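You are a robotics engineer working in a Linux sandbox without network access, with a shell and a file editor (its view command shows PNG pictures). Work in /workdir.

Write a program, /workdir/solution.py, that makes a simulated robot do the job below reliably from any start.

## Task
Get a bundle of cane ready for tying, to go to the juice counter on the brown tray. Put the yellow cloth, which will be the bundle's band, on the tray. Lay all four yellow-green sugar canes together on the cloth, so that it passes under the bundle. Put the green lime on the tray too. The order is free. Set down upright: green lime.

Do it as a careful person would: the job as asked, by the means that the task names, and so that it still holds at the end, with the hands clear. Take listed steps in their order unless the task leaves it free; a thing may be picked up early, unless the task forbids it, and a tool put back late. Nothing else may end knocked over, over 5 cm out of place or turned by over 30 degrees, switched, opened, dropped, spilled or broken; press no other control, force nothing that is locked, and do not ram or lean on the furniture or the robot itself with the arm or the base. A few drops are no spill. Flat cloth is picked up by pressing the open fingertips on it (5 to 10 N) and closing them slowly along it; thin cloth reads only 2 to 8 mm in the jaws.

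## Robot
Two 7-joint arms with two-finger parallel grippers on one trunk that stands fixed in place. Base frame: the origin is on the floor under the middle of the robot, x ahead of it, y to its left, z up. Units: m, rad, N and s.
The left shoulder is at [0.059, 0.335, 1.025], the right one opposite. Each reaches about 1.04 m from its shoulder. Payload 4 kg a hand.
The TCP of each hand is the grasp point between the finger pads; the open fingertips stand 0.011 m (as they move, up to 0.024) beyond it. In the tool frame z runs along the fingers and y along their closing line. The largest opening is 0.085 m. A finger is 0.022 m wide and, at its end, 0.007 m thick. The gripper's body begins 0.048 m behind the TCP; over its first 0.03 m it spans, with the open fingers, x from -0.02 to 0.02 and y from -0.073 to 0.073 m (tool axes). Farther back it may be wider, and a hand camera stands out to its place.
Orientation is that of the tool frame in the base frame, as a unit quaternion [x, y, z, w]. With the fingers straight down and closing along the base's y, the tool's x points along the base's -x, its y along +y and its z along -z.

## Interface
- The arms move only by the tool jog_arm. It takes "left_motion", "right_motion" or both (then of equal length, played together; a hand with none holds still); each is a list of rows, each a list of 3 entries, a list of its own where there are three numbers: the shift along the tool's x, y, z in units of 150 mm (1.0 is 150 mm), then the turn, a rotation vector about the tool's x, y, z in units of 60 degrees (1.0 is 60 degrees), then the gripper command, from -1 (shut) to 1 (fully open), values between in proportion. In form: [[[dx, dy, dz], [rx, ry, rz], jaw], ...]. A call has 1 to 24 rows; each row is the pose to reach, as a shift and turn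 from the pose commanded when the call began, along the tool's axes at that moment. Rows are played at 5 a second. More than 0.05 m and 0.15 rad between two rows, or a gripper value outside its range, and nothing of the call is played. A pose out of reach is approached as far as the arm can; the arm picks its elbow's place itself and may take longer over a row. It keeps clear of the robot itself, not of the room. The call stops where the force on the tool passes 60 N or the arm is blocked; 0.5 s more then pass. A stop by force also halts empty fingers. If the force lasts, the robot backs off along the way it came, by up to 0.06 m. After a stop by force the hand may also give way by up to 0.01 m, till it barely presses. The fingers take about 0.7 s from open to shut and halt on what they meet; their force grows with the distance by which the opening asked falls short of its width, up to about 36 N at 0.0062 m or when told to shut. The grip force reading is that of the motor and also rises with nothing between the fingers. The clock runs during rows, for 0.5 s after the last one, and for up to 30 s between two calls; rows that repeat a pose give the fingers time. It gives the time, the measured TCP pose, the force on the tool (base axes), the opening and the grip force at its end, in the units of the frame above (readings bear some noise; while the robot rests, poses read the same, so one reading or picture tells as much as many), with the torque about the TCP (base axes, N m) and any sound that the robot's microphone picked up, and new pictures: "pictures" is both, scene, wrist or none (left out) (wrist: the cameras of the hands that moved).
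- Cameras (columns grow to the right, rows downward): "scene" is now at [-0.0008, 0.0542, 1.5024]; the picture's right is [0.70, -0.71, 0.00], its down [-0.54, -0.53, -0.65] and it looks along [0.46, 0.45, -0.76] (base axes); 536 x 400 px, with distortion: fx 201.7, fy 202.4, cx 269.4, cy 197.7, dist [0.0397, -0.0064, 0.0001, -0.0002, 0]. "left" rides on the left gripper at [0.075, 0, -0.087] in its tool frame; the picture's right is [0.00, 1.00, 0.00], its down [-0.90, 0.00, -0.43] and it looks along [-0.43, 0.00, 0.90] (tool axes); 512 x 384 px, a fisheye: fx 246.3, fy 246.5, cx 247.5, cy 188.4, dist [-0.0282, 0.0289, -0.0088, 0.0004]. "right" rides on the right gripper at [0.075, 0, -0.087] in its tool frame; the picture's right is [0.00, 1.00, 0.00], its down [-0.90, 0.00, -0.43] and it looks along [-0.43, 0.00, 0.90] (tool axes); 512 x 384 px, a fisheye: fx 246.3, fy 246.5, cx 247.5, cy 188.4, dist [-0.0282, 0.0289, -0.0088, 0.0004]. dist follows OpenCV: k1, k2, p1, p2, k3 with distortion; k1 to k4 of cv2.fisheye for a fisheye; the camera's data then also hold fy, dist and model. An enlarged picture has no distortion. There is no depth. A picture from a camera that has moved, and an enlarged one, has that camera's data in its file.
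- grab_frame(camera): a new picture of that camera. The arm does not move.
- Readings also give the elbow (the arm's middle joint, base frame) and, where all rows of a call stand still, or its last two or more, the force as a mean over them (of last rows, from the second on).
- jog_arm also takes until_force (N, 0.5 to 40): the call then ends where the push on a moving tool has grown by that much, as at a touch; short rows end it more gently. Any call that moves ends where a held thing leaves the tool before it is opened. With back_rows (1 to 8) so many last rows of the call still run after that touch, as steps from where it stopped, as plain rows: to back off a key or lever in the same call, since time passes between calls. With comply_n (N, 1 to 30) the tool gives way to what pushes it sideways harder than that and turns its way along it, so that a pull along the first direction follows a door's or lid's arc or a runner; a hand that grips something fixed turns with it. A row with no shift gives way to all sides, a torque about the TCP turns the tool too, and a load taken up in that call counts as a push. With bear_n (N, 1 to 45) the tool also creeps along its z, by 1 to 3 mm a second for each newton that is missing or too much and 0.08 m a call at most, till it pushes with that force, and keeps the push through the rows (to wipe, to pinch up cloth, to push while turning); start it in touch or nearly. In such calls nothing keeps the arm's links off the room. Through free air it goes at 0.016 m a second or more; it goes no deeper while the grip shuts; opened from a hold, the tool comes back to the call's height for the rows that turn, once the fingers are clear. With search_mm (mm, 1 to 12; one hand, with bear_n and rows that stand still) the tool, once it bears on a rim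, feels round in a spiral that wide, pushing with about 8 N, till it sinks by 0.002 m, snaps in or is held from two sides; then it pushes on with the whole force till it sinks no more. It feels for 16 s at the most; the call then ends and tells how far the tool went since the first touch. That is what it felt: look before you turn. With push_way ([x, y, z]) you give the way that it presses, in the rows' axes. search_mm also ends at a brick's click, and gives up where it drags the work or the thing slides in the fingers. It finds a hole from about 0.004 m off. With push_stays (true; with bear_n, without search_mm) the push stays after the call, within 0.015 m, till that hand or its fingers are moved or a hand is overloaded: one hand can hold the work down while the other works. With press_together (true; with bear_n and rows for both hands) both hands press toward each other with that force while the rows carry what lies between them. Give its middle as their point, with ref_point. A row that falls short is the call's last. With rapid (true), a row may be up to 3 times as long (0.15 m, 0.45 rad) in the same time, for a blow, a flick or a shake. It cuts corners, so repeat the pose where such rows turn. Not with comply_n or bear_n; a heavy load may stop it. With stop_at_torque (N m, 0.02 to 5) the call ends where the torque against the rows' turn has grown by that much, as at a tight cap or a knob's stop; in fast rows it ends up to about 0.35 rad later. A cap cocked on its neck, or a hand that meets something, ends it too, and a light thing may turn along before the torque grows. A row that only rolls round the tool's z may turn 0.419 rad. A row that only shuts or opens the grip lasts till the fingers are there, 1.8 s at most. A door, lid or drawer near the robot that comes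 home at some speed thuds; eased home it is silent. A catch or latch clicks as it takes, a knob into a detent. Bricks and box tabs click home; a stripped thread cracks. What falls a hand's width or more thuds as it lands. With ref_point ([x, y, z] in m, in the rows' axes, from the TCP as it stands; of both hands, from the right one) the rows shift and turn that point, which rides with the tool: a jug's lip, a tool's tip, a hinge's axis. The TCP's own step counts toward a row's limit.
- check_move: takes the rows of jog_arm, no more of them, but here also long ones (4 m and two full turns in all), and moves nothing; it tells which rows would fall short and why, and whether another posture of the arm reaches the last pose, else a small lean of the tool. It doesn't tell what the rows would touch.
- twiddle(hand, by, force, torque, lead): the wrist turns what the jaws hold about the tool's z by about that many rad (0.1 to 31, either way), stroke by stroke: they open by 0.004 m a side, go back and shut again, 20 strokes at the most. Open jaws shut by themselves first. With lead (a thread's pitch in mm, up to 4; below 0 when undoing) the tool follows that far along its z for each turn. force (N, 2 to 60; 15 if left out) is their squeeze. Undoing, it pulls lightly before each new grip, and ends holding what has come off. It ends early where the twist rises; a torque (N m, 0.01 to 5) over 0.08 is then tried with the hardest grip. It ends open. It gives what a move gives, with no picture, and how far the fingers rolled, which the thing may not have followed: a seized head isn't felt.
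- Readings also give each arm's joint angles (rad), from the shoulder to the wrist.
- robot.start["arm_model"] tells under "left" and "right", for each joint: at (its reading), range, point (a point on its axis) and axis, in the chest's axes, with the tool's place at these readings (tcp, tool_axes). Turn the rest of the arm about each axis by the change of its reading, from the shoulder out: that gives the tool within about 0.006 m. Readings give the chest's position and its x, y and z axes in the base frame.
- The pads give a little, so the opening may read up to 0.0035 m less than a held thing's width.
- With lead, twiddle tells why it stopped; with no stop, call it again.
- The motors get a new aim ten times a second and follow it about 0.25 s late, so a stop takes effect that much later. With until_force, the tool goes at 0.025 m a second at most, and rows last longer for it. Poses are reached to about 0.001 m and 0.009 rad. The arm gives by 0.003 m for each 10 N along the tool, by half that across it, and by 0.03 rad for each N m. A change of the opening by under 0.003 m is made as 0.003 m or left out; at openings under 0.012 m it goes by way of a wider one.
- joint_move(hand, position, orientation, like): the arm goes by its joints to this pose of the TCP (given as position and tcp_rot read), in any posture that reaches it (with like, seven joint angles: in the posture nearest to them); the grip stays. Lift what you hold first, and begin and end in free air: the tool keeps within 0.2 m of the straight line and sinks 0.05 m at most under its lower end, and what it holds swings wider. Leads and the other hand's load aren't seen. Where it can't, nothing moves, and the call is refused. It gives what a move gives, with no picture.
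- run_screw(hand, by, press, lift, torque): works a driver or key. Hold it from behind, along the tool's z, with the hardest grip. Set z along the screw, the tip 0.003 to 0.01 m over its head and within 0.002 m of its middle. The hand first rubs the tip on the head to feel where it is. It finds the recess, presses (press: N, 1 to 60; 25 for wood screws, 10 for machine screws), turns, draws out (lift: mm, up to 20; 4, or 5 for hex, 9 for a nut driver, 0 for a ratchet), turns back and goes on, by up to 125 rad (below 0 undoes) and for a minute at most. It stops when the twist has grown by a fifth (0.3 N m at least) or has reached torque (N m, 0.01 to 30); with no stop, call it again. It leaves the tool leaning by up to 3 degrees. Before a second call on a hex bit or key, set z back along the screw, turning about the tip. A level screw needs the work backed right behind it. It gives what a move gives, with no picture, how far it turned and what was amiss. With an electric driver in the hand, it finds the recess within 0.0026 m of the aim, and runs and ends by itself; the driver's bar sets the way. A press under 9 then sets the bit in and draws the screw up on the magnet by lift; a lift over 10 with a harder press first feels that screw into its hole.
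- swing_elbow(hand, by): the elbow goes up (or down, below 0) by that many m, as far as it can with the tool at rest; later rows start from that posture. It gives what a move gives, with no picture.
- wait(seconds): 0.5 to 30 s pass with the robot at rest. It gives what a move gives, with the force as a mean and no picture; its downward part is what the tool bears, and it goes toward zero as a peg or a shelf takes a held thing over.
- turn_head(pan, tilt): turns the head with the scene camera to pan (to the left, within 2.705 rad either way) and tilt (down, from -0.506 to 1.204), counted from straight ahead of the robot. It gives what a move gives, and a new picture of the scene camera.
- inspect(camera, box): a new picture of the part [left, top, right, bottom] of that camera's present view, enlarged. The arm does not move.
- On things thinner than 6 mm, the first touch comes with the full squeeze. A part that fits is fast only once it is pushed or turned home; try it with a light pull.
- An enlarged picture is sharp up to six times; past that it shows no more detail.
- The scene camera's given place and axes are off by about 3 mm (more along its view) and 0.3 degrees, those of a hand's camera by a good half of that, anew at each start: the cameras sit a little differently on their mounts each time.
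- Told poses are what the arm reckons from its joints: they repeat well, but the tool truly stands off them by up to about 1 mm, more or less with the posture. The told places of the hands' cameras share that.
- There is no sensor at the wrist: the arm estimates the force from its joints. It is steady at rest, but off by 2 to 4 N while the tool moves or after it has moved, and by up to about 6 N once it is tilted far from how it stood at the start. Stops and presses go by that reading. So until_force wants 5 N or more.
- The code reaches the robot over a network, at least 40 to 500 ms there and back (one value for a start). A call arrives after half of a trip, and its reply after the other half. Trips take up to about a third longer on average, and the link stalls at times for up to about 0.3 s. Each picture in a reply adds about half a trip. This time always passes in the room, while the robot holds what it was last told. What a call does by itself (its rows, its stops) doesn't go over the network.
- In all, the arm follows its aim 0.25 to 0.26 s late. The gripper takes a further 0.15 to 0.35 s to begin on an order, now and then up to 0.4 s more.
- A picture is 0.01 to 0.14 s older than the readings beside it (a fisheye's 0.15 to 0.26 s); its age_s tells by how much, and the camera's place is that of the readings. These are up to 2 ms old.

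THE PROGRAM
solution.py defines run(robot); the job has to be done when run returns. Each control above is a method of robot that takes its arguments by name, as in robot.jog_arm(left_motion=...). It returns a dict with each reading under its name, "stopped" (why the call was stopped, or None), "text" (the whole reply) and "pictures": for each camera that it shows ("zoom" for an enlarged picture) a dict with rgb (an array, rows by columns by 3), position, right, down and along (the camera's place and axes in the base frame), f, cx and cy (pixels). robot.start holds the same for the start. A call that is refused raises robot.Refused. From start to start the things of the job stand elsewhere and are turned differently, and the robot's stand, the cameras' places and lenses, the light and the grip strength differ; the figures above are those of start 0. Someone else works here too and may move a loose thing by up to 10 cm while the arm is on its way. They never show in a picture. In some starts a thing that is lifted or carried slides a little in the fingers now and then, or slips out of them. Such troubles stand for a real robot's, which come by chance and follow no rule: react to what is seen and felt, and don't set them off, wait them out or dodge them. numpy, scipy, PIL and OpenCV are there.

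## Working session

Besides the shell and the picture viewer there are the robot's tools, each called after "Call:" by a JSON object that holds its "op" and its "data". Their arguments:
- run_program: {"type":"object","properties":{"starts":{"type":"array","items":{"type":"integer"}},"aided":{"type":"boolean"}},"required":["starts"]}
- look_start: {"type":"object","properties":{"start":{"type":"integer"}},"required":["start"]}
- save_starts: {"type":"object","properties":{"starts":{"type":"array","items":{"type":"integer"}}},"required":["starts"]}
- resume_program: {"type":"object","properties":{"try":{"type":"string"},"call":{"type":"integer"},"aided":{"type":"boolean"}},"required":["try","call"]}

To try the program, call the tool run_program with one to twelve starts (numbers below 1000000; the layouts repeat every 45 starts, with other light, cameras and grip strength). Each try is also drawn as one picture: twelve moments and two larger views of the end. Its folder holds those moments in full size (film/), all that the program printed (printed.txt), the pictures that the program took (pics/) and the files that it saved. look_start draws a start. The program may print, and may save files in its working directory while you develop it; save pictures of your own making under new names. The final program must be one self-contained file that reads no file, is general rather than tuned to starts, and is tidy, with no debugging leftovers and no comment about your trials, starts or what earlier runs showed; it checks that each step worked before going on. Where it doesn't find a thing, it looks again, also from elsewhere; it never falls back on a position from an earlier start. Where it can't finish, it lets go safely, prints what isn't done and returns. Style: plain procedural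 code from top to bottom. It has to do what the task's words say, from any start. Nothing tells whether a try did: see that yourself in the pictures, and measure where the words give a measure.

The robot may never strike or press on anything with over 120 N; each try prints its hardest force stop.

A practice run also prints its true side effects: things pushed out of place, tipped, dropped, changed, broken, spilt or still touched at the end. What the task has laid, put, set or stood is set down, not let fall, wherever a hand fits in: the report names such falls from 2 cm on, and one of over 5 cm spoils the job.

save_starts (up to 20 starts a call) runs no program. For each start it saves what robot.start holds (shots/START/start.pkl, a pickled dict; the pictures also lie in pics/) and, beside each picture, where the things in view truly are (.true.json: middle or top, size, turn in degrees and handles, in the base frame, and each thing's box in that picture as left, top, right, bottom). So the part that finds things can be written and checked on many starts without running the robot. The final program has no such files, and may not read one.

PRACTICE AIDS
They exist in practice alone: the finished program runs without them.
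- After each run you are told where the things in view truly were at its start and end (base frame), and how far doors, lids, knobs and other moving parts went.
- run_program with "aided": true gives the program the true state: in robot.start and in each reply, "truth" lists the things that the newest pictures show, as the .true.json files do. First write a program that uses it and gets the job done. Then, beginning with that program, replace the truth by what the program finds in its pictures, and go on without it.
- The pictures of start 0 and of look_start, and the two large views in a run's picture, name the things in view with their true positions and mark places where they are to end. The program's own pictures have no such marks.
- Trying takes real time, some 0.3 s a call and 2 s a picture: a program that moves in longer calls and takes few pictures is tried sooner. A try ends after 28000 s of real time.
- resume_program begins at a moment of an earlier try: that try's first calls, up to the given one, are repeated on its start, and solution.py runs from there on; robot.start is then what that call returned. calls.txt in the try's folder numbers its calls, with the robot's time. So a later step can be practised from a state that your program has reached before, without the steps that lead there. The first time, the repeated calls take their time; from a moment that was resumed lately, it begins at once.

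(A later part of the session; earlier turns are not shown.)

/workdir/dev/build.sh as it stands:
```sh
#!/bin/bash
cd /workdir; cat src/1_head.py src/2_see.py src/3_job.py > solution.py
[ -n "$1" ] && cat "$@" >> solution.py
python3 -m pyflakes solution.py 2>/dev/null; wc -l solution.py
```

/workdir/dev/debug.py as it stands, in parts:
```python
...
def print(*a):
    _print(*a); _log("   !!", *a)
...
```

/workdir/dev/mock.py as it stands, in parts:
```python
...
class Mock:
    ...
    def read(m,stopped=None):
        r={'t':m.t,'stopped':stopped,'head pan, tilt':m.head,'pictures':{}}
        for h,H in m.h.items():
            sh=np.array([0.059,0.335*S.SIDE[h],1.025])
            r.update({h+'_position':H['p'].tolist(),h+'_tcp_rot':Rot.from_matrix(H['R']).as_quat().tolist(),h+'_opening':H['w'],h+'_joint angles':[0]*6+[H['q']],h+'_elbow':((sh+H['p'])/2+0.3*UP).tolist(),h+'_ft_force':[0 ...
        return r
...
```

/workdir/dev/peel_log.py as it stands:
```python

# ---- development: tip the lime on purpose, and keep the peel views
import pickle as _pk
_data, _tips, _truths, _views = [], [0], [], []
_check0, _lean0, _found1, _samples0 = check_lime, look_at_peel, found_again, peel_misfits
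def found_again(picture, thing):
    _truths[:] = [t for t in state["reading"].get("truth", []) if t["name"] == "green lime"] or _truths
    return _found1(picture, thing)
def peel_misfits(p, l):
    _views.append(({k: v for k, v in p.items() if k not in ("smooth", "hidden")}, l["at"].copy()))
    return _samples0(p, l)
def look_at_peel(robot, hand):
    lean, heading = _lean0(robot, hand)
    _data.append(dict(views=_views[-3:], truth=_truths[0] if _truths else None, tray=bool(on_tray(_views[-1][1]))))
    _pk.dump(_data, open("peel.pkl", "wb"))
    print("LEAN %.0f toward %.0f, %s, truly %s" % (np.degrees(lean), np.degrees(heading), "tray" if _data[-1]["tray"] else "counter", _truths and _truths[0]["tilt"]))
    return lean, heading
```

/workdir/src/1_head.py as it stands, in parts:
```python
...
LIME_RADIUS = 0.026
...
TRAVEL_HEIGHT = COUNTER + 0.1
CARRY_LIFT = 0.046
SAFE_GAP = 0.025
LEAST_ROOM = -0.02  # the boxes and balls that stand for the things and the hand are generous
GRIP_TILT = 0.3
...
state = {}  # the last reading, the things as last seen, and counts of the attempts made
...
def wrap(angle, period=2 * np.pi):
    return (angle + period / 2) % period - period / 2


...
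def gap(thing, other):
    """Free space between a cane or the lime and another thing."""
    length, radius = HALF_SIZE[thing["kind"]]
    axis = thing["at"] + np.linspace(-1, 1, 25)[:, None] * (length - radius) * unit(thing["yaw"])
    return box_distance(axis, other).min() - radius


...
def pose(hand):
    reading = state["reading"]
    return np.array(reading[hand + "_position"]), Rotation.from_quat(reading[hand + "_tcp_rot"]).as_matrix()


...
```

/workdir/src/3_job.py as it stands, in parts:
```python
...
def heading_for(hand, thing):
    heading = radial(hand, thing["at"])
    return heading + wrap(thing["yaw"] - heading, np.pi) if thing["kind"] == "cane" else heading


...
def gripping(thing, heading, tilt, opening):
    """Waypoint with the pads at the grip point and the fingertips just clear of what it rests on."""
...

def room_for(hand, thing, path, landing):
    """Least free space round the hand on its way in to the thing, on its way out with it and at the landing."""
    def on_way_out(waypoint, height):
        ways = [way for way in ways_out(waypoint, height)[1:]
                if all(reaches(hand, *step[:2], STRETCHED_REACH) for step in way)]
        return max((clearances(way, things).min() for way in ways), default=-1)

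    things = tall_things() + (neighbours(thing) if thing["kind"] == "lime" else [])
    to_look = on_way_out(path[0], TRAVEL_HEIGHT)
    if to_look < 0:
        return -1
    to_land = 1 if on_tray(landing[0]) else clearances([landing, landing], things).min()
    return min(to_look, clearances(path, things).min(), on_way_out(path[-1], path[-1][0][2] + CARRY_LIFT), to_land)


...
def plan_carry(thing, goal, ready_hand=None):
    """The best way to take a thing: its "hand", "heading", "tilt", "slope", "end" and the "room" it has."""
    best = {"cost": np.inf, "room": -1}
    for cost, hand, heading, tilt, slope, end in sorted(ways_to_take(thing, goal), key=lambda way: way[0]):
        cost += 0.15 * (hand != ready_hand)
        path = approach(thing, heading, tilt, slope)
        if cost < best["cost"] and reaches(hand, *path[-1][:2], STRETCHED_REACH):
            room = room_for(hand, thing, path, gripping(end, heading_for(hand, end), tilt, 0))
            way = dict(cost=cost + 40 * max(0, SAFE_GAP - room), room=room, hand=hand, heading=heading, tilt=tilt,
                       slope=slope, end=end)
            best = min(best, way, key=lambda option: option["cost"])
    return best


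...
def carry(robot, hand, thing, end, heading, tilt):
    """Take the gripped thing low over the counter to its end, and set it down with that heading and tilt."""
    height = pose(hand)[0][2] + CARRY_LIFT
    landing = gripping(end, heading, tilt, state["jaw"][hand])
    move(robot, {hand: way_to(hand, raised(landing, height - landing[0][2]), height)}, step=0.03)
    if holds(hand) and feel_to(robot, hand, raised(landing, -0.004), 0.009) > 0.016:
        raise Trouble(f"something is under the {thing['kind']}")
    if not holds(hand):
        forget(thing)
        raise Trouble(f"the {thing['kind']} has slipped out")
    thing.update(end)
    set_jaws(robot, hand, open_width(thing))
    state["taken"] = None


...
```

View /tmp/m.png

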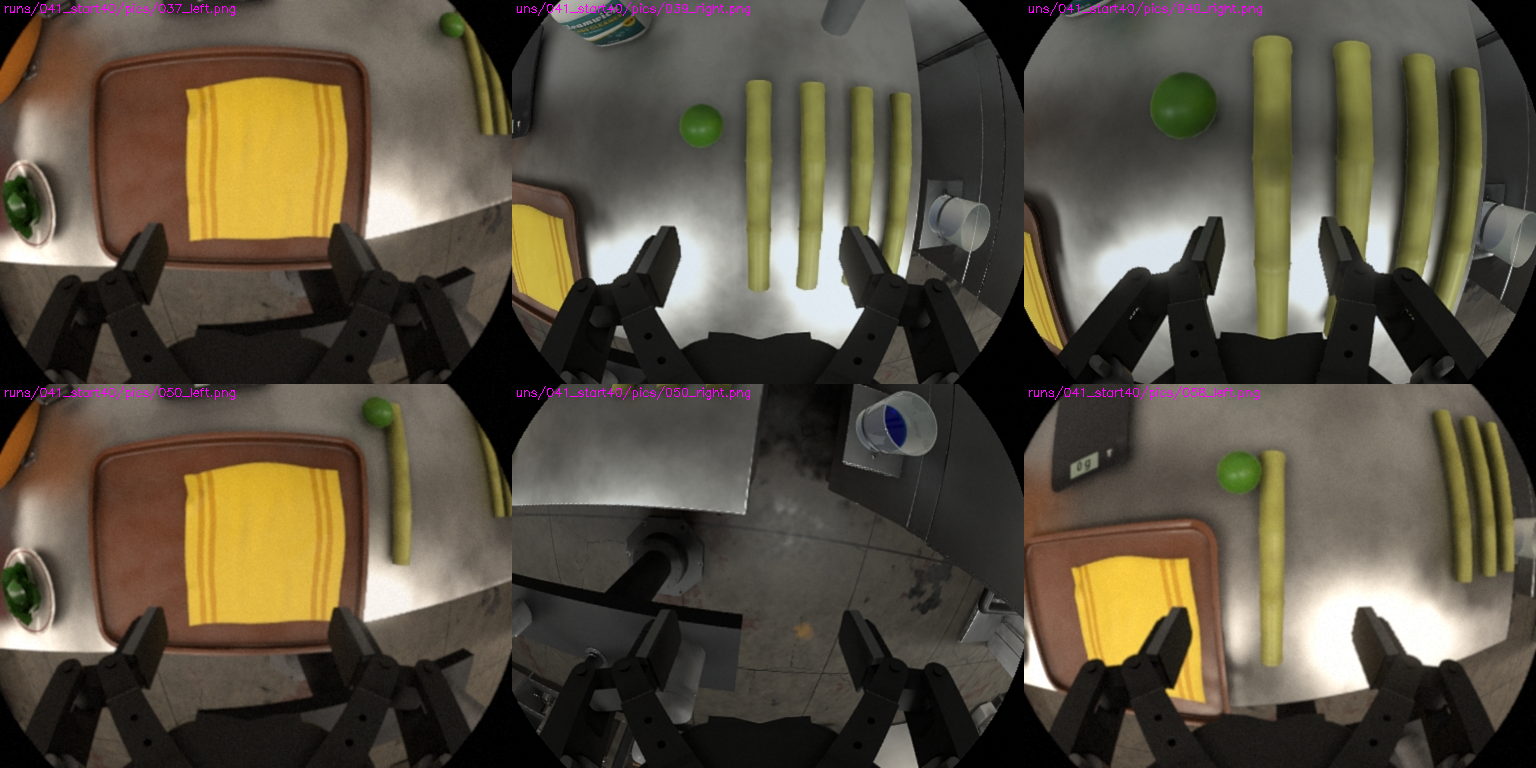

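```bash
cd /workdir; python3 - <<'E'
j=open('src/3_job.py').read()
j=j.replace('''def room_for(hand, thing, path, landing):
    """Least free space round the hand on its way in to the thing, on its way out with it and at the landing."""
''','''def carry_lift(thing, end):
    """How high to carry a thing: low, so that it cannot fall far, but clear of a lime that lies on the way."""
    lime, turn = state["lime"], wrap(end["yaw"] - thing["yaw"], np.pi)
    way = (dict(thing, at=thing["at"] + share * (end["at"] - thing["at"]), yaw=thing["yaw"] + share * turn)
           for share in np.linspace(0, 1, 20))
    in_the_way = thing["kind"] == "cane" and lime is not None and any(gap(step, lime) < 0.02 for step in way)
    return LIFT_OVER_LIME if in_the_way else CARRY_LIFT


def room_for(hand, thing, path, landing, lift):
    """Least free space round the hand on its way in to the thing, on its way out with it and at the landing."""
''')
j=j.replace("on_way_out(path[-1], path[-1][0][2] + CARRY_LIFT), to_land)","on_way_out(path[-1], path[-1][0][2] + lift), to_land)")
j=j.replace("room = room_for(hand, thing, path, gripping(end, heading_for(hand, end), tilt, 0))","room = room_for(hand, thing, path, gripping(end, heading_for(hand, end), tilt, 0), carry_lift(thing, end))")
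j=j.replace("    height = pose(hand)[0][2] + CARRY_LIFT\n","    height = pose(hand)[0][2] + carry_lift(thing, end)\n")
open('src/3_job.py','w').write(j)
h=open('src/1_head.py').read()
h=h.replace("CARRY_LIFT = 0.046\n","CARRY_LIFT = 0.046\nLIFT_OVER_LIME = 2 * LIME_RADIUS + 0.016\n")
open('src/1_head.py','w').write(h)
E
cat > dev/lift_log.py <<'E'

_carry1 = carry
def carry(robot, hand, thing, end, heading, tilt):
    if carry_lift(thing, end) > CARRY_LIFT: print("HIGH CARRY")
    return _carry1(robot, hand, thing, end, heading, tilt)
E
sh dev/build.sh dev/debug.py dev/peel_log.py dev/lift_log.py; awk 'length>120' src/*.py; grep -n "CARRY_LIFT\|carry_lift" src/*.py
```

```text
1489 solution.py
src/1_head.py:75:CARRY_LIFT = 0.046
src/3_job.py:366:def carry_lift(thing, end):
src/3_job.py:372:    return LIFT_OVER_LIME if in_the_way else CARRY_LIFT
src/3_job.py:437:            room = room_for(hand, thing, path, gripping(end, heading_for(hand, end), tilt, 0), carry_lift(thing, end))
src/3_job.py:458:    height = pose(hand)[0][2] + carry_lift(thing, end)
src/3_job.py:655:        move(robot, {hand: way_to(hand, raised(origin, 0.02), origin[0][2] + CARRY_LIFT)}, step=0.03)
```

Call:
{"op": "run_program", "data": {"starts": [40,85,130,454], "aided": true}}

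```text
start 40: the program ran to its end; ended at 349 s after 125 calls; force stops 0; side effects: none; picture: runs/042_start40/film.png
truly, at the start (base frame, m): yellow wiping cloth middle [0.647, -0.052, 0.901], its own corners [[0.536, 0.062, 0.901], [0.531, -0.156, 0.902], [0.751, -0.162, 0.901], [0.756, 0.056, 0.902]], 100% lying open; tray1 top [0.615, 0.291, 0.904], turned 173.0 degrees; sugar cane middle [0.75, -0.21, 0.914], turned -90.0 degrees; sugar cane middle [0.75, -0.275, 0.914], turned -90.0 degrees; sugar cane middle [0.75, -0.34, 0.914], turned -90.0 degrees; sugar cane middle [0.75, -0.4, 0.914], turned -90.0 degrees; green lime middle [0.828, -0.144, 0.926], turned -96.0 degrees; serving tray middle [0.615, 0.291, 0.909], turned 173.0 degrees
truly, at the end (base frame, m): yellow wiping cloth middle [0.608, 0.226, 0.905], its own corners [[0.503, 0.331, 0.905], [0.486, 0.148, 0.906], [0.704, 0.123, 0.905], [0.721, 0.311, 0.906]], 89% lying open; tray1 top [0.615, 0.291, 0.904], turned 173.0 degrees; sugar cane middle [0.615, 0.268, 0.919], turned -97.0 degrees; sugar cane middle [0.612, 0.24, 0.919], turned -97.0 degrees; sugar cane middle [0.606, 0.212, 0.919], turned -97.0 degrees; sugar cane middle [0.605, 0.183, 0.919], turned -97.0 degrees; green lime middle [0.673, 0.41, 0.93], turned -58.0 degrees; washed lettuce middle [0.595, 0.68, 0.93], turned -109.0 degrees; side plate middle [0.595, 0.68, 0.91], turned 27.0 degrees; serving tray middle [0.615, 0.291, 0.909], turned 173.0 degrees
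truly, parts that move: kitchen scale tare button slides from 0 (shut) to 2 (open) mm: -0 at the start, -0 to -0 on the way, -0 at the end; vegetable bench top drawer slides from 0 (shut) to 432 (open) mm: 0 at the start, 0 to 0 on the way, 0 at the end; vegetable bench door turns from 0 (shut) to 95 (open) degrees: 0 at the start, 0 to 0 on the way, 0 at the end; salad spinner crank turns from 0 (shut) to 360 (open) degrees: 0 at the start, 0 to 0 on the way, 0 at the end; sanitiser dispenser button slides from 0 (shut) to 4 (open) mm: -0 at the start, -0 to -0 on the way, -0 at the end; spray bottle trigger turns from 0 (shut) to 20 (open) degrees: -0 at the start, -0 to -0 on the way, -0 at the end; salad spinner basket turns from 0 (shut) to 360 (open) degrees: 0 at the start, 0 to 0 on the way, 0 at the end; salad spinner lid turns from 0 (shut) to 85 (open) degrees: -0 at the start, -0 to -0 on the way, -0 at the end
HIGH CARRY
LEAN 0 toward 10, tray, truly 0
done

start 85: the program ran to its end; ended at 319 s after 129 calls; force stops 0; side effects: none; picture: runs/042_start85/film.png
truly, at the start (base frame, m): yellow wiping cloth middle [0.647, -0.052, 0.901], its own corners [[0.536, 0.062, 0.901], [0.531, -0.156, 0.902], [0.751, -0.162, 0.901], [0.756, 0.056, 0.902]], 100% lying open; tray1 top [0.615, 0.291, 0.904], turned 173.0 degrees; sugar cane middle [0.75, -0.21, 0.914], turned -90.0 degrees; sugar cane middle [0.75, -0.275, 0.914], turned -90.0 degrees; sugar cane middle [0.75, -0.34, 0.914], turned -90.0 degrees; sugar cane middle [0.75, -0.4, 0.914], turned -90.0 degrees; green lime middle [0.828, -0.144, 0.926], turned -96.0 degrees; serving tray middle [0.615, 0.291, 0.909], turned 173.0 degrees
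truly, at the end (base frame, m): yellow wiping cloth middle [0.607, 0.228, 0.905], its own corners [[0.503, 0.337, 0.905], [0.485, 0.15, 0.906], [0.703, 0.121, 0.905], [0.72, 0.317, 0.906]], 92% lying open; tray1 top [0.615, 0.291, 0.904], turned 173.0 degrees; sugar cane middle [0.615, 0.272, 0.919], turned -98.0 degrees; sugar cane middle [0.61, 0.243, 0.919], turned -98.0 degrees; sugar cane middle [0.608, 0.213, 0.919], turned -98.0 degrees; sugar cane middle [0.604, 0.184, 0.919], turned -98.0 degrees; green lime middle [0.673, 0.411, 0.93], turned -57.0 degrees; washed lettuce middle [0.595, 0.68, 0.93], turned -109.0 degrees; side plate middle [0.595, 0.68, 0.91], turned 27.0 degrees; serving tray middle [0.615, 0.291, 0.909], turned 173.0 degrees
truly, parts that move: kitchen scale tare button slides from 0 (shut) to 2 (open) mm: -0 at the start, -0 to -0 on the way, -0 at the end; vegetable bench top drawer slides from 0 (shut) to 432 (open) mm: 0 at the start, 0 to 0 on the way, 0 at the end; spray bottle trigger turns from 0 (shut) to 20 (open) degrees: -0 at the start, -0 to -0 on the way, -0 at the end; vegetable bench door turns from 0 (shut) to 95 (open) degrees: 0 at the start, 0 to 0 on the way, 0 at the end; salad spinner crank turns from 0 (shut) to 360 (open) degrees: 0 at the start, 0 to 0 on the way, 0 at the end; sanitiser dispenser button slides from 0 (shut) to 4 (open) mm: -0 at the start, -0 to -0 on the way, -0 at the end; salad spinner basket turns from 0 (shut) to 360 (open) degrees: 0 at the start, 0 to 0 on the way, 0 at the end; salad spinner lid turns from 0 (shut) to 85 (open) degrees: -0 at the start, -0 to -0 on the way, -0 at the end
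HIGH CARRY
LEAN 0 toward 10, tray, truly 0
done

start 130: the program ran to its end; ended at 348 s after 129 calls; force stops 0; side effects: none; picture: runs/042_start130/film.png
truly, at the start (base frame, m): yellow wiping cloth middle [0.647, -0.052, 0.901], its own corners [[0.536, 0.062, 0.901], [0.531, -0.156, 0.902], [0.751, -0.162, 0.901], [0.756, 0.056, 0.902]], 100% lying open; tray1 top [0.615, 0.291, 0.904], turned 173.0 degrees; sugar cane middle [0.75, -0.21, 0.914], turned -90.0 degrees; sugar cane middle [0.75, -0.275, 0.914], turned -90.0 degrees; sugar cane middle [0.75, -0.34, 0.914], turned -90.0 degrees; sugar cane middle [0.75, -0.4, 0.914], turned -90.0 degrees; green lime middle [0.828, -0.144, 0.926], turned -96.0 degrees; serving tray middle [0.615, 0.291, 0.909], turned 173.0 degrees
truly, at the end (base frame, m): yellow wiping cloth middle [0.607, 0.228, 0.905], its own corners [[0.504, 0.334, 0.905], [0.484, 0.151, 0.906], [0.702, 0.123, 0.905], [0.721, 0.311, 0.906]], 89% lying open; tray1 top [0.615, 0.291, 0.904], turned 173.0 degrees; sugar cane middle [0.613, 0.271, 0.919], turned -98.0 degrees; sugar cane middle [0.609, 0.242, 0.919], turned -98.0 degrees; sugar cane middle [0.605, 0.214, 0.919], turned -98.0 degrees; sugar cane middle [0.602, 0.185, 0.919], turned -98.0 degrees; green lime middle [0.671, 0.41, 0.93], turned -57.0 degrees; washed lettuce middle [0.595, 0.68, 0.93], turned -109.0 degrees; side plate middle [0.595, 0.68, 0.91], turned 27.0 degrees; serving tray middle [0.615, 0.291, 0.909], turned 173.0 degrees
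truly, parts that move: kitchen scale tare button slides from 0 (shut) to 2 (open) mm: -0 at the start, -0 to -0 on the way, -0 at the end; vegetable bench top drawer slides from 0 (shut) to 432 (open) mm: 0 at the start, 0 to 0 on the way, 0 at the end; vegetable bench door turns from 0 (shut) to 95 (open) degrees: 0 at the start, 0 to 0 on the way, 0 at the end; salad spinner crank turns from 0 (shut) to 360 (open) degrees: 0 at the start, 0 to 0 on the way, 0 at the end; sanitiser dispenser button slides from 0 (shut) to 4 (open) mm: -0 at the start, -0 to -0 on the way, -0 at the end; spray bottle trigger turns from 0 (shut) to 20 (open) degrees: -0 at the start, -0 to -0 on the way, -0 at the end; salad spinner basket turns from 0 (shut) to 360 (open) degrees: 0 at the start, 0 to 0 on the way, 0 at the end; salad spinner lid turns from 0 (shut) to 85 (open) degrees: -0 at the start, -0 to -0 on the way, -0 at the end
HIGH CARRY
LEAN 0 toward 10, tray, truly 0
done

start 454: the program ran to its end; ended at 332 s after 127 calls; force stops 0; side effects: none; picture: runs/042_start454/film.png
truly, at the start (base frame, m): yellow wiping cloth middle [0.647, -0.002, 0.901], its own corners [[0.536, 0.113, 0.901], [0.531, -0.105, 0.902], [0.751, -0.112, 0.901], [0.756, 0.106, 0.902]], 100% lying open; tray1 top [0.623, 0.347, 0.904], turned -90.0 degrees; sugar cane middle [0.75, -0.16, 0.914], turned -90.0 degrees; sugar cane middle [0.75, -0.225, 0.914], turned -90.0 degrees; sugar cane middle [0.75, -0.29, 0.914], turned -90.0 degrees; sugar cane middle [0.75, -0.35, 0.914], turned -90.0 degrees; green lime middle [0.898, 0.088, 0.926], turned -49.0 degrees; serving tray middle [0.623, 0.347, 0.909], turned -90.0 degrees
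truly, at the end (base frame, m): yellow wiping cloth middle [0.583, 0.349, 0.905], its own corners [[0.464, 0.442, 0.905], [0.475, 0.249, 0.906], [0.695, 0.257, 0.905], [0.68, 0.452, 0.906]], 93% lying open; tray1 top [0.623, 0.347, 0.904], turned -90.0 degrees; sugar cane middle [0.586, 0.396, 0.919], turned -89.0 degrees; sugar cane middle [0.585, 0.367, 0.919], turned -89.0 degrees; sugar cane middle [0.588, 0.337, 0.919], turned -89.0 degrees; sugar cane middle [0.588, 0.309, 0.919], turned -89.0 degrees; green lime middle [0.767, 0.426, 0.93], turned -18.0 degrees; washed lettuce middle [0.595, 0.73, 0.93], turned -109.0 degrees; side plate middle [0.595, 0.73, 0.91], turned 27.0 degrees; serving tray middle [0.623, 0.347, 0.909], turned -90.0 degrees
truly, parts that move: kitchen scale tare button slides from 0 (shut) to 2 (open) mm: -0 at the start, -0 to -0 on the way, -0 at the end; vegetable bench top drawer slides from 0 (shut) to 432 (open) mm: 0 at the start, 0 to 0 on the way, 0 at the end; salad spinner crank turns from 0 (shut) to 360 (open) degrees: 0 at the start, 0 to 0 on the way, 0 at the end; vegetable bench middle drawer slides from 0 (shut) to 432 (open) mm: 0 at the start, 0 to 0 on the way, 0 at the end; spray bottle trigger turns from 0 (shut) to 20 (open) degrees: -0 at the start, -0 to -0 on the way, -0 at the end; sanitiser dispenser button slides from 0 (shut) to 4 (open) mm: -0 at the start, -0 to -0 on the way, -0 at the end; salad spinner basket turns from 0 (shut) to 360 (open) degrees: 0 at the start, 0 to 0 on the way, 0 at the end; salad spinner lid turns from 0 (shut) to 85 (open) degrees: -0 at the start, -0 to -0 on the way, -0 at the end
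the lime is not where it was; looking again
LEAN 0 toward 5, tray, truly 0
done
```

```bash
cd /workdir; cat > dev/shifts.py <<'E'
import glob,re,sys,numpy as np
for f in sorted(glob.glob('runs/0[2-9]*/log.txt')):
    if int(f[5:8])<int(sys.argv[1]): continue
    last={}; calls=[]; seen={}; since={}
    for line in open(f):
        m=re.match(r'(\d+) [\d.]+ (\S+) ?(?:([lr]) p=(\[.*?\]))?',line)
        if m: calls.append((int(m[1]),m[2],m[4] and np.array(eval(m[4])))); continue
        if line.startswith('   @'):
            for k,p,t in re.findall(r'([LBT])(\[.*?\]) y\S+ t(\S+)',line):
                p=np.array(eval(p))
                if k in last and np.hypot(*(p-last[k])[:2])>0.006:
                    span=[c for c in calls if c[0]>since[k]]
                    grasped=k=='L' and any('grasp' in c[1] and c[2] is not None and np.hypot(*(c[2]-last[k])[:2])<0.03 for c in span)
                    if not grasped:
                        d=[(np.linalg.norm(c[2]-last[k]),c[0],c[1]) for c in span if c[2] is not None]
                        print(f[5:-8],k,last[k],'->',p,'t',t,'%.3f'%np.hypot(*(p-last[k])[:2]),'at call',calls[-1][0],[c[1] for c in calls[-3:]],'nearest %.3f %d %s'%min(d))
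                last[k]=p; since[k]=calls[-1][0]
E
python3 dev/shifts.py 27 | cut -c1-270; grep -n "L\[" runs/042_start{40,85,130}/log.txt | grep -o "start[0-9]*\|L\[[^]]*\] y[^ ]* t[0-9]*" | tr '\n' ' '
```

```text
029_start157 L [ 0.988 -0.168  0.926] -> [ 1.068 -0.125  0.926] t 0 0.091 at call 61 ['look_at_tray<g', 'bring<place_lime', 'bring<place_lime'] nearest 0.069 61 bring<place_lime
029_start90 L [0.53  0.528 0.926] -> [0.556 0.458 0.923] t 110 0.075 at call 39 ['look_at_tray<g', 'bring<place_lime', 'bring<place_lime'] nearest 0.067 39 bring<place_lime
035_start227 T [0.873 0.134 0.904] -> [0.898 0.146 0.904] t None 0.028 at call 24 ['feel_to<press_on', 'slide<place_cloth', 'look_at_tray<g'] nearest 0.092 23 slide<place_cloth
035_start235 L [ 0.981 -0.167  0.926] -> [ 1.034 -0.186  0.926] t 0 0.056 at call 55 ['look_at_tray<g', 'bring<place_lime', 'bring<place_lime'] nearest 0.067 55 bring<place_lime
037_start227 T [0.873 0.134 0.904] -> [0.9   0.149 0.904] t None 0.031 at call 24 ['feel_to<press_on', 'slide<place_cloth', 'look_at_tray<g'] nearest 0.090 23 slide<place_cloth
037_start228 L [0.95  0.126 0.926] -> [0.9   0.108 0.926] t 0 0.053 at call 28 ['look_at_tray<g', 'bring<place_lime', 'bring<place_lime'] nearest 0.065 28 bring<place_lime
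037_start233 L [0.93  0.189 0.93 ] -> [1.012 0.137 0.93 ] t 0 0.097 at call 123 ['look<look_at_peel', 'look<look_at_peel', 'look<look_at_peel'] nearest 0.098 117 feel_to<press_on
037_start239 L [ 0.696 -0.229  0.926] -> [ 0.613 -0.264  0.926] t 0 0.090 at call 101 ['look_at_tray<g', 'bring<place_lime', 'bring<place_lime'] nearest 0.067 101 bring<place_lime
037_start272 T [0.873 0.134 0.904] -> [0.894 0.144 0.904] t None 0.023 at call 25 ['feel_to<press_on', 'slide<place_cloth', 'look_at_tray<g'] nearest 0.085 24 slide<place_cloth
039_start318 L [0.95  0.126 0.926] -> [0.912 0.067 0.926] t 0 0.070 at call 28 ['look_at_tray<g', 'bring<place_lime', 'bring<place_lime'] nearest 0.067 28 bring<place_lime
039_start330 T [0.66  0.34  0.904] -> [0.634 0.353 0.904] t None 0.029 at call 41 ['untwist<run<run', 'untwist<run<run', 'look_at_tray<g'] nearest 0.039 27 slide<place_cloth
039_start341 L [ 0.948 -0.055  0.926] -> [0.883 0.    0.925] t 46 0.085 at call 109 ['look_at_tray<g', 'bring<place_lime', 'bring<place_lime'] nearest 0.068 109 bring<place_lime
040_start108 L [0.75  0.368 0.928] -> [0.727 0.374 0.928] t 76 0.024 at call 34 ['feel_to<press_on', 'slide<place_cloth', 'look_at_tray<g'] nearest 0.086 32 feel_to<press_on
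042_start454 L [0.898 0.088 0.926] -> [0.847 0.027 0.926] t 0 0.080 at call 28 ['look_at_tray<g', 'bring<place_lime', 'bring<place_lime'] nearest 0.067 28 bring<place_lime
start40 L[0.828, -0.144, 0.926] y-96.0 t0 start40 L[0.673, 0.41, 0.93] y-58.0 t0 start85 L[0.828, -0.144, 0.926] y-96.0 t0 start85 L[0.673, 0.411, 0.93] y-57.0 t0 start130 L[0.828, -0.144, 0.926] y-96.0 t0 start130 L[0.671, 0.41, 0.93] y-57.0 t0 
```

```bash
cd /workdir; sh dev/build.sh; python3 -c "import ast;ast.parse(open('solution.py').read())"; awk 'length>120' solution.py; grep -c "truth\|HIGH CARRY\|_log" solution.py; tail -3 solution.py
```

```text
1415 solution.py
0
    except (Trouble, robot.Refused) as trouble:
        print(f"the hands could not be drawn back: {trouble}")
    print("not done: " + ", ".join(name for name, _, _ in undone) if undone else "done")
```

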